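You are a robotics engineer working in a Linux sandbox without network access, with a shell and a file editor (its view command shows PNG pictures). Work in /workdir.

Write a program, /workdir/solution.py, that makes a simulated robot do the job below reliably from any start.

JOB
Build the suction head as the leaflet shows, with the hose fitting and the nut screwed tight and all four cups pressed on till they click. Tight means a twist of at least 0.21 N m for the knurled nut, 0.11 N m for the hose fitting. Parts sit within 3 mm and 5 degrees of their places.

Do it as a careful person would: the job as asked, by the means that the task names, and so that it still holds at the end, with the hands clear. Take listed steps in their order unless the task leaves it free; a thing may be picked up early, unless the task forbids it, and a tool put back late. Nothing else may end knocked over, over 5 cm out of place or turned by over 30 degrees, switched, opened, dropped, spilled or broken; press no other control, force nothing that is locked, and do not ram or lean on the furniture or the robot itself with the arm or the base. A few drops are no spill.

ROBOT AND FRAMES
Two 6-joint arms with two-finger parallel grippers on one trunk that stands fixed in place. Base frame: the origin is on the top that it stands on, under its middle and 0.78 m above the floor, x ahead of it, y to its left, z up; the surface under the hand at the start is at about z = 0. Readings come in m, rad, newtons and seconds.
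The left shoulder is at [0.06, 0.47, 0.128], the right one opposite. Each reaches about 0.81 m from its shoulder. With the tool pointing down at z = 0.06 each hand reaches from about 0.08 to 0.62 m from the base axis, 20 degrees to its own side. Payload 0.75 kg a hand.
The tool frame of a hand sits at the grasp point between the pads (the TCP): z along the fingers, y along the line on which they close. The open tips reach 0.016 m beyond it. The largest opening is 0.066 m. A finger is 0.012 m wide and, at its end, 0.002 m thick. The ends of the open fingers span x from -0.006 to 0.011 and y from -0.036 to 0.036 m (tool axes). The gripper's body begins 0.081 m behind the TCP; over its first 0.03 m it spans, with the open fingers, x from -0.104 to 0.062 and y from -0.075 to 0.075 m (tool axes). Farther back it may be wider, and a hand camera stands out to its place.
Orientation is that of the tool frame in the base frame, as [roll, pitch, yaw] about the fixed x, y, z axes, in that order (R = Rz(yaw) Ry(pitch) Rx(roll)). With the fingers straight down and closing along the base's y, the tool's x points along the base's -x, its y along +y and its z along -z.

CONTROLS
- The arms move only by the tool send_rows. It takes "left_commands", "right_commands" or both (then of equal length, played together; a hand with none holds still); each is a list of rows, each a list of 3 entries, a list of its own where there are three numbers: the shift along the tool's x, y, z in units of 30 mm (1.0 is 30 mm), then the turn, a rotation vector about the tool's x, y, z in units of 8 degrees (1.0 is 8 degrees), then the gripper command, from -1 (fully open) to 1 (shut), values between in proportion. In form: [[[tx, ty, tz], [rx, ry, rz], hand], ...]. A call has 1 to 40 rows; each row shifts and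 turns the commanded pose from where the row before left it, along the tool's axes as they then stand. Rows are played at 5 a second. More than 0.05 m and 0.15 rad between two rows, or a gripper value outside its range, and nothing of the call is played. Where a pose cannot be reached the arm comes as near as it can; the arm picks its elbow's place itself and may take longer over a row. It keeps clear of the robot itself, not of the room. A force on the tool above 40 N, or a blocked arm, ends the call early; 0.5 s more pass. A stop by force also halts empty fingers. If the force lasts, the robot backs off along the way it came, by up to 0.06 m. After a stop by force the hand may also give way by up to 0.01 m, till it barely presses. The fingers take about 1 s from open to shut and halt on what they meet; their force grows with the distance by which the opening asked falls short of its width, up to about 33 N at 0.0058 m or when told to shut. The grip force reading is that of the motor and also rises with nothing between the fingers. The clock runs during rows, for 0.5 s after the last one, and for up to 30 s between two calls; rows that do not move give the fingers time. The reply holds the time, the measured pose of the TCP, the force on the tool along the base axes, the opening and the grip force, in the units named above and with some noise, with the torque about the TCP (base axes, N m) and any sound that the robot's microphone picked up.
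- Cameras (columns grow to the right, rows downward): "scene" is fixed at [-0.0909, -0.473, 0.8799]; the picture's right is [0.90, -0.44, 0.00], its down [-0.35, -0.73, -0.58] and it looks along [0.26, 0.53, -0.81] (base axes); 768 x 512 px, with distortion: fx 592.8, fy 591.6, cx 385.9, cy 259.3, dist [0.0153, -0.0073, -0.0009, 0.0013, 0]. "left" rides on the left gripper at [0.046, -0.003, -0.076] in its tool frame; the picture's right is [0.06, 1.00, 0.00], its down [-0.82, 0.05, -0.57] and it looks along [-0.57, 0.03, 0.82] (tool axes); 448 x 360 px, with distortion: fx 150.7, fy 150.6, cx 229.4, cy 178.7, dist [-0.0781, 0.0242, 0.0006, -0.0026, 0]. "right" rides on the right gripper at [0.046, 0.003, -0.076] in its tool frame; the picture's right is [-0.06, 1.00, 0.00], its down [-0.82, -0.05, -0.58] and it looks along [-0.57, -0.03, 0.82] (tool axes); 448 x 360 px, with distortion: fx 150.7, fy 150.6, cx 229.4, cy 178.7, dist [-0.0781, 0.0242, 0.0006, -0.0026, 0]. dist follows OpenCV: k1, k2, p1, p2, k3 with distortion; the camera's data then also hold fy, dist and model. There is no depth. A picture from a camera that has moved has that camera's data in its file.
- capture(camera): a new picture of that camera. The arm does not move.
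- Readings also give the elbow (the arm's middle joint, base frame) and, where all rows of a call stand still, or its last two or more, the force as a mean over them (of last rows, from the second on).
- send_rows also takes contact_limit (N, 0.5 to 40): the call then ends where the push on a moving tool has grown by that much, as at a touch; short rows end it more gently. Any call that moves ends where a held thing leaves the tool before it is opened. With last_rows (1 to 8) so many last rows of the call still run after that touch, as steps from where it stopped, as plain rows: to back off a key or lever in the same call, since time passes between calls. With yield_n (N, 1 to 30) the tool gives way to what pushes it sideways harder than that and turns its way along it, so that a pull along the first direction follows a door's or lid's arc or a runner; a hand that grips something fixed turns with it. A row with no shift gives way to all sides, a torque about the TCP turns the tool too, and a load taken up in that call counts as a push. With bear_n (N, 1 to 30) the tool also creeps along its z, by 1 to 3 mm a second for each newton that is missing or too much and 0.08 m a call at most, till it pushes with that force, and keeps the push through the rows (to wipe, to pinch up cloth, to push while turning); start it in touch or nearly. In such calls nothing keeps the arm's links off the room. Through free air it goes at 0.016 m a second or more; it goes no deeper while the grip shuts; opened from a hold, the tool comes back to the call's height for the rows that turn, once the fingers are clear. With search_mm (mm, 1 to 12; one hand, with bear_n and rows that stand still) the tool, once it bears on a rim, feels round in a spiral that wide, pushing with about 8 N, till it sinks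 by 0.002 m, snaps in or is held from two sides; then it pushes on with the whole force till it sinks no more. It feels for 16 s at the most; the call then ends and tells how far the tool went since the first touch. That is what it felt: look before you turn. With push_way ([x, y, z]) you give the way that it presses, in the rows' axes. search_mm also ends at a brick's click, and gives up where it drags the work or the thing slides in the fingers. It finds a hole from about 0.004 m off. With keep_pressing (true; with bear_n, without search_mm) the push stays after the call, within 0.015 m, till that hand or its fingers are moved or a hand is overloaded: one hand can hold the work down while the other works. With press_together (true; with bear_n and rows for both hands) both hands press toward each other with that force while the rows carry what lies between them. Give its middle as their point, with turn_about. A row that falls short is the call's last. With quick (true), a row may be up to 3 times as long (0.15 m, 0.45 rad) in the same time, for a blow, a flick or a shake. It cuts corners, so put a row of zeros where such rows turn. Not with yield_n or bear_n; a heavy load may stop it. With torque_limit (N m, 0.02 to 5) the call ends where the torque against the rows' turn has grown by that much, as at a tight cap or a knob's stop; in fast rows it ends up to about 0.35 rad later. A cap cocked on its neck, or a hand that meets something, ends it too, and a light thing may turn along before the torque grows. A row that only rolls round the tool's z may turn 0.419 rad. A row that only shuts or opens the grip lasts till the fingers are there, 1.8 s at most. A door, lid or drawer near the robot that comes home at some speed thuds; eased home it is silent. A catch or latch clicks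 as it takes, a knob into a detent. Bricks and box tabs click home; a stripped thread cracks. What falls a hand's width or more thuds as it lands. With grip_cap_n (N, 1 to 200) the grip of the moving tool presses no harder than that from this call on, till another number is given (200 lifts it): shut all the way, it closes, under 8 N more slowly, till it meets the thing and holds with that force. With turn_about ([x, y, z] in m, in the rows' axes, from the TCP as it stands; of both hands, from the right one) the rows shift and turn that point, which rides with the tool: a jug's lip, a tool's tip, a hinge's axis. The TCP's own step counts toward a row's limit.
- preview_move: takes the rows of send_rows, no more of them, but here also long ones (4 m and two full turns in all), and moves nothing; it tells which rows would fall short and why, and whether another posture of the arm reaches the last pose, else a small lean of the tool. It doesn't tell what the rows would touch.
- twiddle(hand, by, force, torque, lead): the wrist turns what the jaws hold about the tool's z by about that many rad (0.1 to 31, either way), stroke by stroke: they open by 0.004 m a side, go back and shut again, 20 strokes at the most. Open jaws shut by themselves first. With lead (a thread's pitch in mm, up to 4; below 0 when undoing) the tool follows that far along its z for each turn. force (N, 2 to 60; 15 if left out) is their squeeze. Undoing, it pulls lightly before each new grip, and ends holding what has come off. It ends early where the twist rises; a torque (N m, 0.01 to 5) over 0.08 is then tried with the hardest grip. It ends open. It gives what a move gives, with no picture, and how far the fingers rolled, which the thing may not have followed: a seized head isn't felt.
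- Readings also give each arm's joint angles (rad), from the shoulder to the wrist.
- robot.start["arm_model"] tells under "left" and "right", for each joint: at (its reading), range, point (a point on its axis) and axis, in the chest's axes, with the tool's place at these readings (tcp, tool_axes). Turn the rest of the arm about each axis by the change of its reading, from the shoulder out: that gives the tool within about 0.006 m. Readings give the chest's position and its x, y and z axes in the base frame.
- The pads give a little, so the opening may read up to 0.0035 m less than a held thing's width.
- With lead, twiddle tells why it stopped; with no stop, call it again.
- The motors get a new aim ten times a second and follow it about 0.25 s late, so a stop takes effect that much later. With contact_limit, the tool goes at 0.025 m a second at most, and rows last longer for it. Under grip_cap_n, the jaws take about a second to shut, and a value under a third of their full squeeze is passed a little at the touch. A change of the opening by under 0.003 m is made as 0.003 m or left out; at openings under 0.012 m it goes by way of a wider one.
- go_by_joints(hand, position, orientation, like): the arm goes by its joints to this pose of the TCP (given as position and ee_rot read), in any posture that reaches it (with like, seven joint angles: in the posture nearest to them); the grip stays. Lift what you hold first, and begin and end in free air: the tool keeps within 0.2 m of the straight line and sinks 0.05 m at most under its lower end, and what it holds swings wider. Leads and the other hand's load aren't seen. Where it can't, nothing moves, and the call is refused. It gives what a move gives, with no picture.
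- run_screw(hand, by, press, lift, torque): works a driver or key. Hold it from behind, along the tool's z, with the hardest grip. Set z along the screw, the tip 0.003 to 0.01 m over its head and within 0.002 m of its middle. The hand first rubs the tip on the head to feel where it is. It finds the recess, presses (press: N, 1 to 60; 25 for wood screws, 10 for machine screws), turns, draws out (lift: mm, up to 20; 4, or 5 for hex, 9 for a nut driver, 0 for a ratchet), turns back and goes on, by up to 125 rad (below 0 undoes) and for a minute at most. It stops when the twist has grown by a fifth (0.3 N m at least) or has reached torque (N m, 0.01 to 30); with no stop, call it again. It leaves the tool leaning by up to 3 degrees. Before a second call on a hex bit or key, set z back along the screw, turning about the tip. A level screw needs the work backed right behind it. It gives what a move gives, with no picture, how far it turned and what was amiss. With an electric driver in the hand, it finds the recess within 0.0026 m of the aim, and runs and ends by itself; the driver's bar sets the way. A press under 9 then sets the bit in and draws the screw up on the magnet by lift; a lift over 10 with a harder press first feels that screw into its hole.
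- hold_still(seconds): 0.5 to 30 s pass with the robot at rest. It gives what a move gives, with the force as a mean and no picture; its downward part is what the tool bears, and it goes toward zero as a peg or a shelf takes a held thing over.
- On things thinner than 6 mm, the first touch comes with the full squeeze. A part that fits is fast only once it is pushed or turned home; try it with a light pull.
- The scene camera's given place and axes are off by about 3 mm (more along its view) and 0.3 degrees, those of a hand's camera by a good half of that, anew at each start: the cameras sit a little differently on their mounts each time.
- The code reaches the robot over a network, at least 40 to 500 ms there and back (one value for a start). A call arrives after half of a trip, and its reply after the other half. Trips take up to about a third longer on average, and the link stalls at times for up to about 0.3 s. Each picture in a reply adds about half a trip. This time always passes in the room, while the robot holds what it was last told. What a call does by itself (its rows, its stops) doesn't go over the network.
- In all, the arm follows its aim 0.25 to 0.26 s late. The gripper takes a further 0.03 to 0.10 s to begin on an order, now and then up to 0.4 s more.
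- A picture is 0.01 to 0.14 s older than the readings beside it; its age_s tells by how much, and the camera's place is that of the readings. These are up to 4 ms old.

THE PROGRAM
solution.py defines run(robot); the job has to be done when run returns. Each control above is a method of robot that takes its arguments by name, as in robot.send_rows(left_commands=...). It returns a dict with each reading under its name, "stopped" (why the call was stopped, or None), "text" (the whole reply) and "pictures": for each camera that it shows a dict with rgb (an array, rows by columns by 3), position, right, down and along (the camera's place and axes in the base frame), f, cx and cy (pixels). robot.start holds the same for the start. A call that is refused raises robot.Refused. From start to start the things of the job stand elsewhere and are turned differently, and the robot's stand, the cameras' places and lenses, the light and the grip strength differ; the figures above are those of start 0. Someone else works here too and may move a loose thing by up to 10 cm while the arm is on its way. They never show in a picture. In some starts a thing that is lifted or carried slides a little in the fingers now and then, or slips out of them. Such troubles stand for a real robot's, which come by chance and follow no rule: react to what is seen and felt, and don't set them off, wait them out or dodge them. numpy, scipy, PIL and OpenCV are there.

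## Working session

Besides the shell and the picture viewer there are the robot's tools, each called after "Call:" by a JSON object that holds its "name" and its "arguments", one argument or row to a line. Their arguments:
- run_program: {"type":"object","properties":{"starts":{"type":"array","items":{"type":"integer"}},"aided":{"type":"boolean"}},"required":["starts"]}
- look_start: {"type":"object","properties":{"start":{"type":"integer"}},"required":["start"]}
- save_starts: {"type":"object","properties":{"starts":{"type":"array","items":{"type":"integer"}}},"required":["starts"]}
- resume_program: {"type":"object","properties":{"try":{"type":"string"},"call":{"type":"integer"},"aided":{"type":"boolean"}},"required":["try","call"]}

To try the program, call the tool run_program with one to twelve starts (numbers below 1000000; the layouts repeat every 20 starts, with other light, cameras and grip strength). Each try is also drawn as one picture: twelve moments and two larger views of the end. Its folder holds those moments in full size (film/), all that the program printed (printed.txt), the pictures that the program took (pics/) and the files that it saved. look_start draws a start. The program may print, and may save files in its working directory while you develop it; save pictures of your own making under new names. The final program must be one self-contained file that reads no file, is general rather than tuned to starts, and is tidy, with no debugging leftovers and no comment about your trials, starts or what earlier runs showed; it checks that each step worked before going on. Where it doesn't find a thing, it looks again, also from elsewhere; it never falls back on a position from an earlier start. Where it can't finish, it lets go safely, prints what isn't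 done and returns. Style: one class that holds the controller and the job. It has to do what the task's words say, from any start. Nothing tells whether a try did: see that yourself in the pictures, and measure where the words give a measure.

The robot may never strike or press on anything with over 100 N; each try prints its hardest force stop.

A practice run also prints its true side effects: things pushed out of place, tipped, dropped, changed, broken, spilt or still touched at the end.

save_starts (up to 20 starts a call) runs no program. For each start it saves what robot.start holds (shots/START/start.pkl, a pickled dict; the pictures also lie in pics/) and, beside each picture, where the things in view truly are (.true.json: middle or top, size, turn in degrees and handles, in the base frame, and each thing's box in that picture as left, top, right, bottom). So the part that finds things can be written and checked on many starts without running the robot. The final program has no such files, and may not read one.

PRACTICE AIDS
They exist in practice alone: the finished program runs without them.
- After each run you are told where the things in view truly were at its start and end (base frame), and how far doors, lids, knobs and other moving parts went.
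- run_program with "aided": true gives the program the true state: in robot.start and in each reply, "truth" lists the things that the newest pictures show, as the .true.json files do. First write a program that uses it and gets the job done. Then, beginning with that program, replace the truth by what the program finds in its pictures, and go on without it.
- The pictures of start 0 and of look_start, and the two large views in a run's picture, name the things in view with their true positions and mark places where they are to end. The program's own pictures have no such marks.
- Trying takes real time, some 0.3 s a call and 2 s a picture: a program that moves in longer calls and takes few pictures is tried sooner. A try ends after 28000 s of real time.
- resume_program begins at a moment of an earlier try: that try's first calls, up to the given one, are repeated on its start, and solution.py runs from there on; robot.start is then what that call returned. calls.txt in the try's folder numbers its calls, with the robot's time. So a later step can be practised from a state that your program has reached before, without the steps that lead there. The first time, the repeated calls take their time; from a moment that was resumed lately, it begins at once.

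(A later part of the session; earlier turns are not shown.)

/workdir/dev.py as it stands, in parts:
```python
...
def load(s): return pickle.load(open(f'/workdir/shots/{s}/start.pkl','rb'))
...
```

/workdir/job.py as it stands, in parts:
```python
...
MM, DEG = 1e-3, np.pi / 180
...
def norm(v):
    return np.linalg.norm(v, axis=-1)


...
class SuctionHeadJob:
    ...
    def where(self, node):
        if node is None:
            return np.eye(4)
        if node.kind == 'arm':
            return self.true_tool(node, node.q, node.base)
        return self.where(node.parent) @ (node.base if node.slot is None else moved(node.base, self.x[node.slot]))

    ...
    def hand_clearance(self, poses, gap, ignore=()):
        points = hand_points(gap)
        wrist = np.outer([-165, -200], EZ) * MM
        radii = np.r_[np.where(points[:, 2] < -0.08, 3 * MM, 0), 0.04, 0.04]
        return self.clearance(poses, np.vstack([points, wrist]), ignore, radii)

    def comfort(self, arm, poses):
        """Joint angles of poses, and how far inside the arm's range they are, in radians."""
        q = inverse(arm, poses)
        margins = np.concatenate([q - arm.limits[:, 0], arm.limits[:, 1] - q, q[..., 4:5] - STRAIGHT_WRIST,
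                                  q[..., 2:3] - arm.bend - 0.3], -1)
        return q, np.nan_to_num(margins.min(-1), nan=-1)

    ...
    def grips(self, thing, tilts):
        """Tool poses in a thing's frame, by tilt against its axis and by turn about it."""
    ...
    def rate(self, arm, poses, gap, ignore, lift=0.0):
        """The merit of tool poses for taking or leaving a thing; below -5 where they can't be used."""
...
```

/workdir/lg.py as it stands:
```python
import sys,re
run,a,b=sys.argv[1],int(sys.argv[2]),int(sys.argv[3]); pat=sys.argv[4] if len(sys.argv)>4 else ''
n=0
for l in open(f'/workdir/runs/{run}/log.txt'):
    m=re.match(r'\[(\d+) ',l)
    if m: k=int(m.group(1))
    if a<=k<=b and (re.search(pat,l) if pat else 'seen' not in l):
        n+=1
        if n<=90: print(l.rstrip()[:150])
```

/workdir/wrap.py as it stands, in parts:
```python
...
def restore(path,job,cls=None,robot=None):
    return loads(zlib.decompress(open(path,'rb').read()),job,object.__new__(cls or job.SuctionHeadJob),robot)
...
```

View /workdir/runs/030_start67/film/04_196s.png

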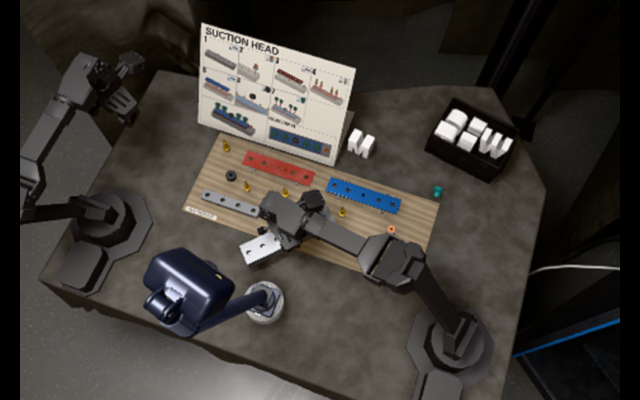

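```bash
cd /workdir; cat > solution.py <<'E'
import pickle,numpy as np
np.set_printoptions(precision=1,suppress=True,linewidth=200)
def run(robot):
    start,calls=pickle.load(open('/workdir/runs/030_start67/calls.pkl','rb'))
    rows=[kw for n,k,kw,r in calls if n==75][0]['right_commands']
    for k,row in enumerate(rows[:14]):
        r=robot.send_rows(right_commands=[row])
        print(k,np.array(r['right_position'])*1000,np.degrees(r['right_ee_rot']),r['right_force'],r['right_ft_torque'],(r['stopped'] or '')[:30])
        if k in(4,6,8): robot.capture(camera='scene'); robot.capture(camera='right')
        if r['stopped']: break
    r=robot.preview_move(right_commands=[[[0,0,-1],[0,0,0],1],[[-3,8,0],[0,0,0],1],[[0,0,0],[0,8,0],1]]); print({k:v for k,v in r.items() if k!='text'}, r['text'])
E
```

```text
(no output)
```

Call:
{"name": "resume_program", "arguments": {
  "try": "030_start67",
  "call": 74
}}

```text
start 67: the program ran to its end; ended at 140 s after 8 calls; force stops 1, the hardest at 40 N; side effects: head manifold is still touched; head manifold does not stay where it was left; picture: runs/031_start67/film.png
truly, at the start (base frame, m): manifold block middle [0.169, 0.014, 0.035], turned 117.0 degrees; fibre gasket middle [0.367, 0.107, 0.016], turned -90.0 degrees; clamp plate middle [0.367, -0.143, 0.018], turned -90.0 degrees; cup stem middle [0.296, 0.058, 0.034], turned 176.0 degrees; cup stem middle [0.296, -0.106, 0.034], turned -39.0 degrees; cup stem middle [0.373, 0.267, 0.034], turned -41.0 degrees; cup stem middle [0.278, 0.163, 0.034], turned 143.0 degrees; bellows cup middle [0.183, -0.284, 0.019], turned -14.0 degrees; bellows cup middle [0.448, -0.332, 0.012], turned 68.0 degrees; bellows cup middle [0.234,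 -0.22, 0.019], turned -95.0 degrees; bellows cup middle [0.294, -0.031, 0.019], turned -147.0 degrees; knurled nut middle [0.298, 0.221, 0.016], turned -84.0 degrees; hose fitting middle [0.244, -0.149, 0.017], turned -59.0 degrees; suction head leaflet middle [0.525, 0.175, 0.133], turned -90.0 degrees; suction kit board middle [0.292, -0.018, 0.012], turned -90.0 degrees; letter m middle [0.511, -0.088, 0.03], turned -98.0 degrees
truly, at the end (base frame, m): manifold block middle [0.17, 0.001, 0.085], turned 129.0 degrees; fibre gasket middle [0.367, 0.107, 0.016], turned -90.0 degrees; clamp plate middle [0.367, -0.143, 0.018], turned -90.0 degrees; cup stem middle [0.296, 0.058, 0.034], turned 176.0 degrees; cup stem middle [0.296, -0.106, 0.034], turned -39.0 degrees; cup stem middle [0.373, 0.267, 0.034], turned -41.0 degrees; cup stem middle [0.278, 0.163, 0.034], turned 143.0 degrees; bellows cup middle [0.448, -0.332, 0.012], turned 68.0 degrees; bellows cup middle [0.234, -0.22, 0.019], turned -95.0 degrees; bellows cup middle [0.294, -0.031, 0.019], turned -147.0 degrees; knurled nut middle [0.298, 0.221, 0.016], turned -84.0 degrees; hose fitting middle [0.292, -0.244, 0.023], turned -1.0 degrees; suction kit board middle [0.292, -0.018, 0.012], turned -90.0 degrees; letter m middle [0.511, -0.088, 0.03], turned -98.0 degrees; suction head leaflet middle [0.525, 0.175, 0.133], turned -90.0 degrees
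0 [169.9  -5.   54.6] [-178.3    6.5  116.2] [-0.2, -0.7, -16.7] [0.2, -0.04, -0.01] 
1 [169.6  -6.3  66.5] [-177.4    7.6  116.3] [1.8, 11.5, -20.5] [0.22, -0.1, -0.03] 
2 [170.   -4.9  83.1] [-176.9    8.2  116.4] [3.5, 20.9, -22.9] [0.24, -0.12, -0.02] 
3 [171.2  -5.4  84.9] [-175.8    7.6  124.1] [5.5, 21.8, -21.9] [0.2, 0.06, -0.05] 
4 [173.7  -5.7  82.3] [-174.8    7.   129. ] [-0.8, -1.1, -6.2] [0.14, -0.1, 0.05] stopped in row 1 (right hand):
{'stopped': None, 'right hand would fall short': 'row 2, 3 (row 2: the arm is stretched; short by 0.14 m and 0.0 rad; no clear posture reaches the last pose from here; it does with the tool turned by [0.401, 0.07, -0.332] rad about the base axes)', 'pictures': {}} right hand would fall short: row 2, 3 (row 2: the arm is stretched; short by 0.14 m and 0.0 rad; no clear posture reaches the last pose from here; it does with the tool turned by [0.401, 0.07, -0.332] rad about the base axes)
```

```bash
cd /workdir; cat > p1.py <<'E'
import sys,numpy as np,job,wrap
from job import *
np.set_printoptions(precision=2,suppress=True,linewidth=200)
def load(run,n):
    J=wrap.restore(f'runs/{run}/st/step{n:03d}.pkl',job); return J
if __name__=='__main__':
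  for run,n,kind,near in (('030_start62',271,'stem',(.122,-.158)),('030_start64',234,'stem',(.122,.171)),('030_start70',200,'stem',(.124,.124)),('030_start69',68,'fitting',(.36,-.15))):
    J=load(run,n); p=min((p for p in J.parts if p.kind==kind),key=lambda p:norm(J.where(p)[:2,3]-near)); T=J.where(p)
    print(run,T[:3,3],'axis',T[:3,2]); 
    if run[-2:]=='62': print(J.arms[0].limits)
    G=T@J.grips(p,np.arange(-120,121,10)*DEG)
    for arm in J.arms:
        f=G.reshape(-1,4,4); q,c=J.comfort(arm,f); cl=J.hand_clearance(f,p.how.opening,[p]); r=J.rate(arm,G,p.how.opening,[p])
        dn=f[:,2,2]<-.4
        print(arm.name,'comfort',(dn&(c>.06)).sum(),'clear',(dn&(cl>.0003)).sum(),'both',(dn&(c>.06)&(cl>.0003)).sum(),'best by tilt',{int(t):round(v,1) for t,v in zip(np.arange(-120,121,10),r.max(1)) if v>-5})
E
python p1.py; python lg.py 030_start62 165 200; python lg.py 030_start64 225 260
```

```text
030_start62 [ 0.15 -0.15  0.01] axis [-0.98 -0.06 -0.17]
[[-3.05  3.05]
 [-1.82  1.22]
 [ 0.03  3.11]
 [-3.05  3.05]
 [-1.83  2.2 ]
 [-3.05  3.05]]
left comfort 66 clear 1 both 0 best by tilt {}
right comfort 194 clear 1 both 1 best by tilt {90: np.float64(1.3)}
030_start64 [0.15 0.17 0.01] axis [-0.99 -0.01 -0.15]
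left comfort 206 clear 6 both 6 best by tilt {-110: np.float64(1.3), -100: np.float64(1.3), 90: np.float64(1.3)}
right comfort 61 clear 6 both 0 best by tilt {}
030_start70 [0.15 0.12 0.01] axis [-0.99  0.01 -0.13]
left comfort 201 clear 7 both 7 best by tilt {-120: np.float64(1.3), -110: np.float64(1.3), -100: np.float64(1.4), 90: np.float64(1.4), 100: np.float64(1.3)}
right comfort 93 clear 7 both 3 best by tilt {}
030_start69 [ 0.35 -0.16  0.02] axis [ 0.82  0.57 -0.04]
left comfort 38 clear 0 both 0 best by tilt {}
right comfort 175 clear 0 both 0 best by tilt {}
[168 329s] inspect stem 398 0.52 [ 147.3 -159.7   12.6] [0.4 0.  0.3] 99
[168 329s] fetch stem right 1.75 60.0
[170 337s]    shows stem 398 0.46 [ 0.2  0.4 -0.6]
[173 341s]    shows stem 483 0.54 [ 0.8  0.6 -1.1]
[176 347s] reach stem right error [-1.9  1.   2.1 -0.8 -0.1 -0.1]
[178 349s] take stem gap 0.0087 centred by 0.32
[179 349s]    load stem 0.47 turn -2.5 [-0.9 -0.2  3.1]
[179 349s]    truth stem [1.  1.5 1.7] tilt 99 est 99
[180 351s] TROUBLE no free way for the right arm
[181 352s] STEP recover cpu 25
[184 356s]    load stem 0.44 turn -4.3 [-1.4 -0.2  3. ]
[184 356s]    truth stem [1.2 2.1 1.9] tilt 98 est 98
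[187 360s]    load stem 0.48 turn -1.8 [-0.7 -0.1  2.8]
[187 360s]    truth stem [1.3 2.2 1.1] tilt 99 est 99
[189 364s] line up stem [-0.   0.  -0.1] [-0.2  0.1 -0.9]
[198 380s] STEP put in the stems cpu 25
[228 400s]    shows stem 366 0.45 [ 0.1 -0.  -1.4]
[229 402s] STEP put in the stems cpu 31
[233 410s] inspect stem 462 0.56 [152.1 171.4  12.8] [-0.4 -0.6 -0.3] 99
[233 410s] TROUBLE the stem cannot be taken
[234 412s] STEP recover cpu 32
[239 420s] STEP put in the stems cpu 32
[243 425s] inspect stem 496 0.6 [152.  171.5  12.5] [ 0.1  0.8 -0.2] 98
[243 425s] fetch stem left 1.79 60.0
[245 431s]    shows stem 396 0.62 [-0.1 -0.6 -0.5]
[248 435s]    shows stem 484 0.68 [ 0.3 -0.4 -1.5]
[251 440s] reach stem left error [ 0.8 -3.2 -1.5  0.6 -0.9  0.3]
[253 442s] take stem gap 0.0085 centred by 0.92
[254 442s]    load stem 0.59 turn -2.7 [-1.   0.   1.5]
[254 442s]    truth stem [ 0.1 -0.1  1.4] tilt 99 est 98
[255 444s] TROUBLE no free way for the left arm
[256 445s] STEP recover cpu 33
[259 448s]    load stem 0.54 turn -1.7 [-0.9  0.   1.8]
[259 448s]    truth stem [ 0.8 -0.5  1.7] tilt 99 est 98
```

```bash
cd /workdir; ls; wc -l src/*.py; cat build.sh; cat full.py; cat wrap.py
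```

```text
__pycache__
build.sh
c1.py
c2.py
c3.py
c4.py
dev.py
ef.py
f1.py
f2.py
f3.py
f4.pkl
f4.py
f5.py
f6.py
full.py
job.py
k1.pkl
k1.py
k2.pkl
k2.py
k3.py
kin.py
lay.py
lg.py
m1.py
mont.py
p1.py
pics
plot.py
runs
s1.py
s10.py
s2.py
s3.py
s4.py
s5.py
s6.py
s7.py
s8.py
s9.py
shots
solution.py
src
src_029
start0
t1.py
t10.py
t11.py
t2.py
t3.py
t4.py
t5.py
t6.py
t7.py
t8.py
t9.py
tr.py
v
wrap.py
  380 src/a_head.py
  327 src/b_core.py
   84 src/c_find.py
  130 src/c_parts.py
  189 src/d_move.py
  184 src/e_look.py
  208 src/f_plan.py
  291 src/g_job.py
 1793 total
#!/bin/bash
cd /workdir; cat src/*.py > job.py
import sys,shutil,importlib.util,traceback,os; sys.path.insert(0,'/workdir')
os.environ['OPENBLAS_NUM_THREADS']='1'; os.environ['OMP_NUM_THREADS']='1'
shutil.copy('/workdir/job.py','job_used.py')
import job,wrap,cv2
cv2.setNumThreads(1)
def run(robot):
    R=wrap.Proxy(robot); J=wrap.dev_class(job)(R)
    try: J.run()
    except Exception: R.log('CRASH',traceback.format_exc()); print('CRASH')
    finally: wrap.finish(R)
"""dev wrapper: logs calls, snapshots the job state at every picture"""
import sys,os,pickle,time,io,traceback,copy,zlib
sys.path.insert(0,'/workdir')
import numpy as np
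np.set_printoptions(precision=1,suppress=True,linewidth=200)
class Proxy:
    def __init__(s,robot,n0=0):
        s._r=robot; s.start=robot.start; s.Refused=robot.Refused; s.n=n0; s.f=open('log.txt','w'); s.calls=[]; s.clock=0; s.last=robot.start; s.truth=None; s.truths={}
    def log(s,*a):
        print(f'[{s.n} {s.clock:.0f}s]',*a,file=s.f,flush=True)
    def __getattr__(s,k):
        fn=getattr(s._r,k)
        def call(**kw):
            try: r=fn(**kw)
            except s.Refused as e: s.log('REFUSED',k,e); raise
            s.n+=1; s.clock=r.get('clock',s.clock)
            if 'clock' in r: s.last=r
            if r.get('truth'): s.truth=r['truth']; s.truths[s.n]=r['truth']
            s.calls.append((s.n,k,kw,{a:b for a,b in r.items() if a!='pictures'}))
            extra={a:b for a,b in r.items() if a not in s.start and a not in('pictures','taken','truth') and 'mean force' not in a and 'joints allow' not in a and 'allow a turn' not in a}
            extra={a:b for a,b in extra.items() if not a.startswith('stopped in')}
            if r.get('stopped') or extra: s.log('  ',k,(r.get('stopped') or '').split(';')[0],extra or '')
            return r
        return call
def dumps(J,job):
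    b=io.BytesIO(); p=pickle.Pickler(b); ids={id(v):k for k,v in job.SHAPES.items()}; ids[id(J.robot)]='robot'
    p.persistent_id=lambda o:ids.get(id(o)); p.dump({k:v for k,v in J.__dict__.items() if k not in('views',)}); return b.getvalue()
def loads(data,job,J,robot=None):
    u=pickle.Unpickler(io.BytesIO(data)); u.persistent_load=lambda k:robot if k=='robot' else job.SHAPES[k]
    J.__dict__.update(u.load()); J.views=[]; return J
def snapshot(J,job,name):
    os.makedirs('st',exist_ok=True); open(f'st/{name}.pkl','wb').write(zlib.compress(dumps(J,job),1))
def restore(path,job,cls=None,robot=None):
    return loads(zlib.decompress(open(path,'rb').read()),job,object.__new__(cls or job.SuctionHeadJob),robot)
def dev_class(job):
    class Dev(job.SuctionHeadJob):
        def snap(s,camera):
            snapshot(s,job,'%03d_%s'%(s.robot.n+1,camera.name)); return super().snap(camera)
        def note(s,*a): s.robot.log(*[round(float(x),2) if isinstance(x,(float,np.floating)) and abs(x)>.1 else x for x in a])
        def mark(s,name):
            s.read(s.robot.hold_still(seconds=.5)); snapshot(s,job,'step%03d'%s.robot.n); s.robot.log('STEP',name,'cpu',round(time.process_time()))
        def view_load(s,arm,*others):
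            v=super().view_load(arm,*others); t=s.robot.truth
            if t and arm.held is not None:
                th=arm.held; c=job.apply(s.where(th),(th.shape.low+th.shape.high)/2)
                name=dict(stem='cup stem',cup='bellows cup',nut='knurled nut',fitting='hose fitting',gasket='fibre gasket',plate='clamp plate',block='manifold block')[th.kind]
                cand=[x for x in t if x['name']==name]
                if cand:
                    x=min(cand,key=lambda x:np.linalg.norm(x['centre']-c)); R=s.where(arm)[:3,:3]
                    b=[y for y in t if y['name']=='suction kit board']
                    d0=np.array(b[0]['centre'])-job.apply(s.where(s.board),np.array([0,0,.0115])) if b else 0
                    s.robot.log('   truth',th.kind,((x['centre']-c-d0)@R*1000).round(1),'tilt',x['tilt'],'est',round(job.angle(s.where(th)[:3,2],job.EZ)/job.DEG))
            return v
    return Dev
def finish(R):
    pickle.dump((R.start,R.calls),open('calls.pkl','wb')); pickle.dump(R.truths,open('truths.pkl','wb')); R.log('cpu',round(time.process_time()))
```

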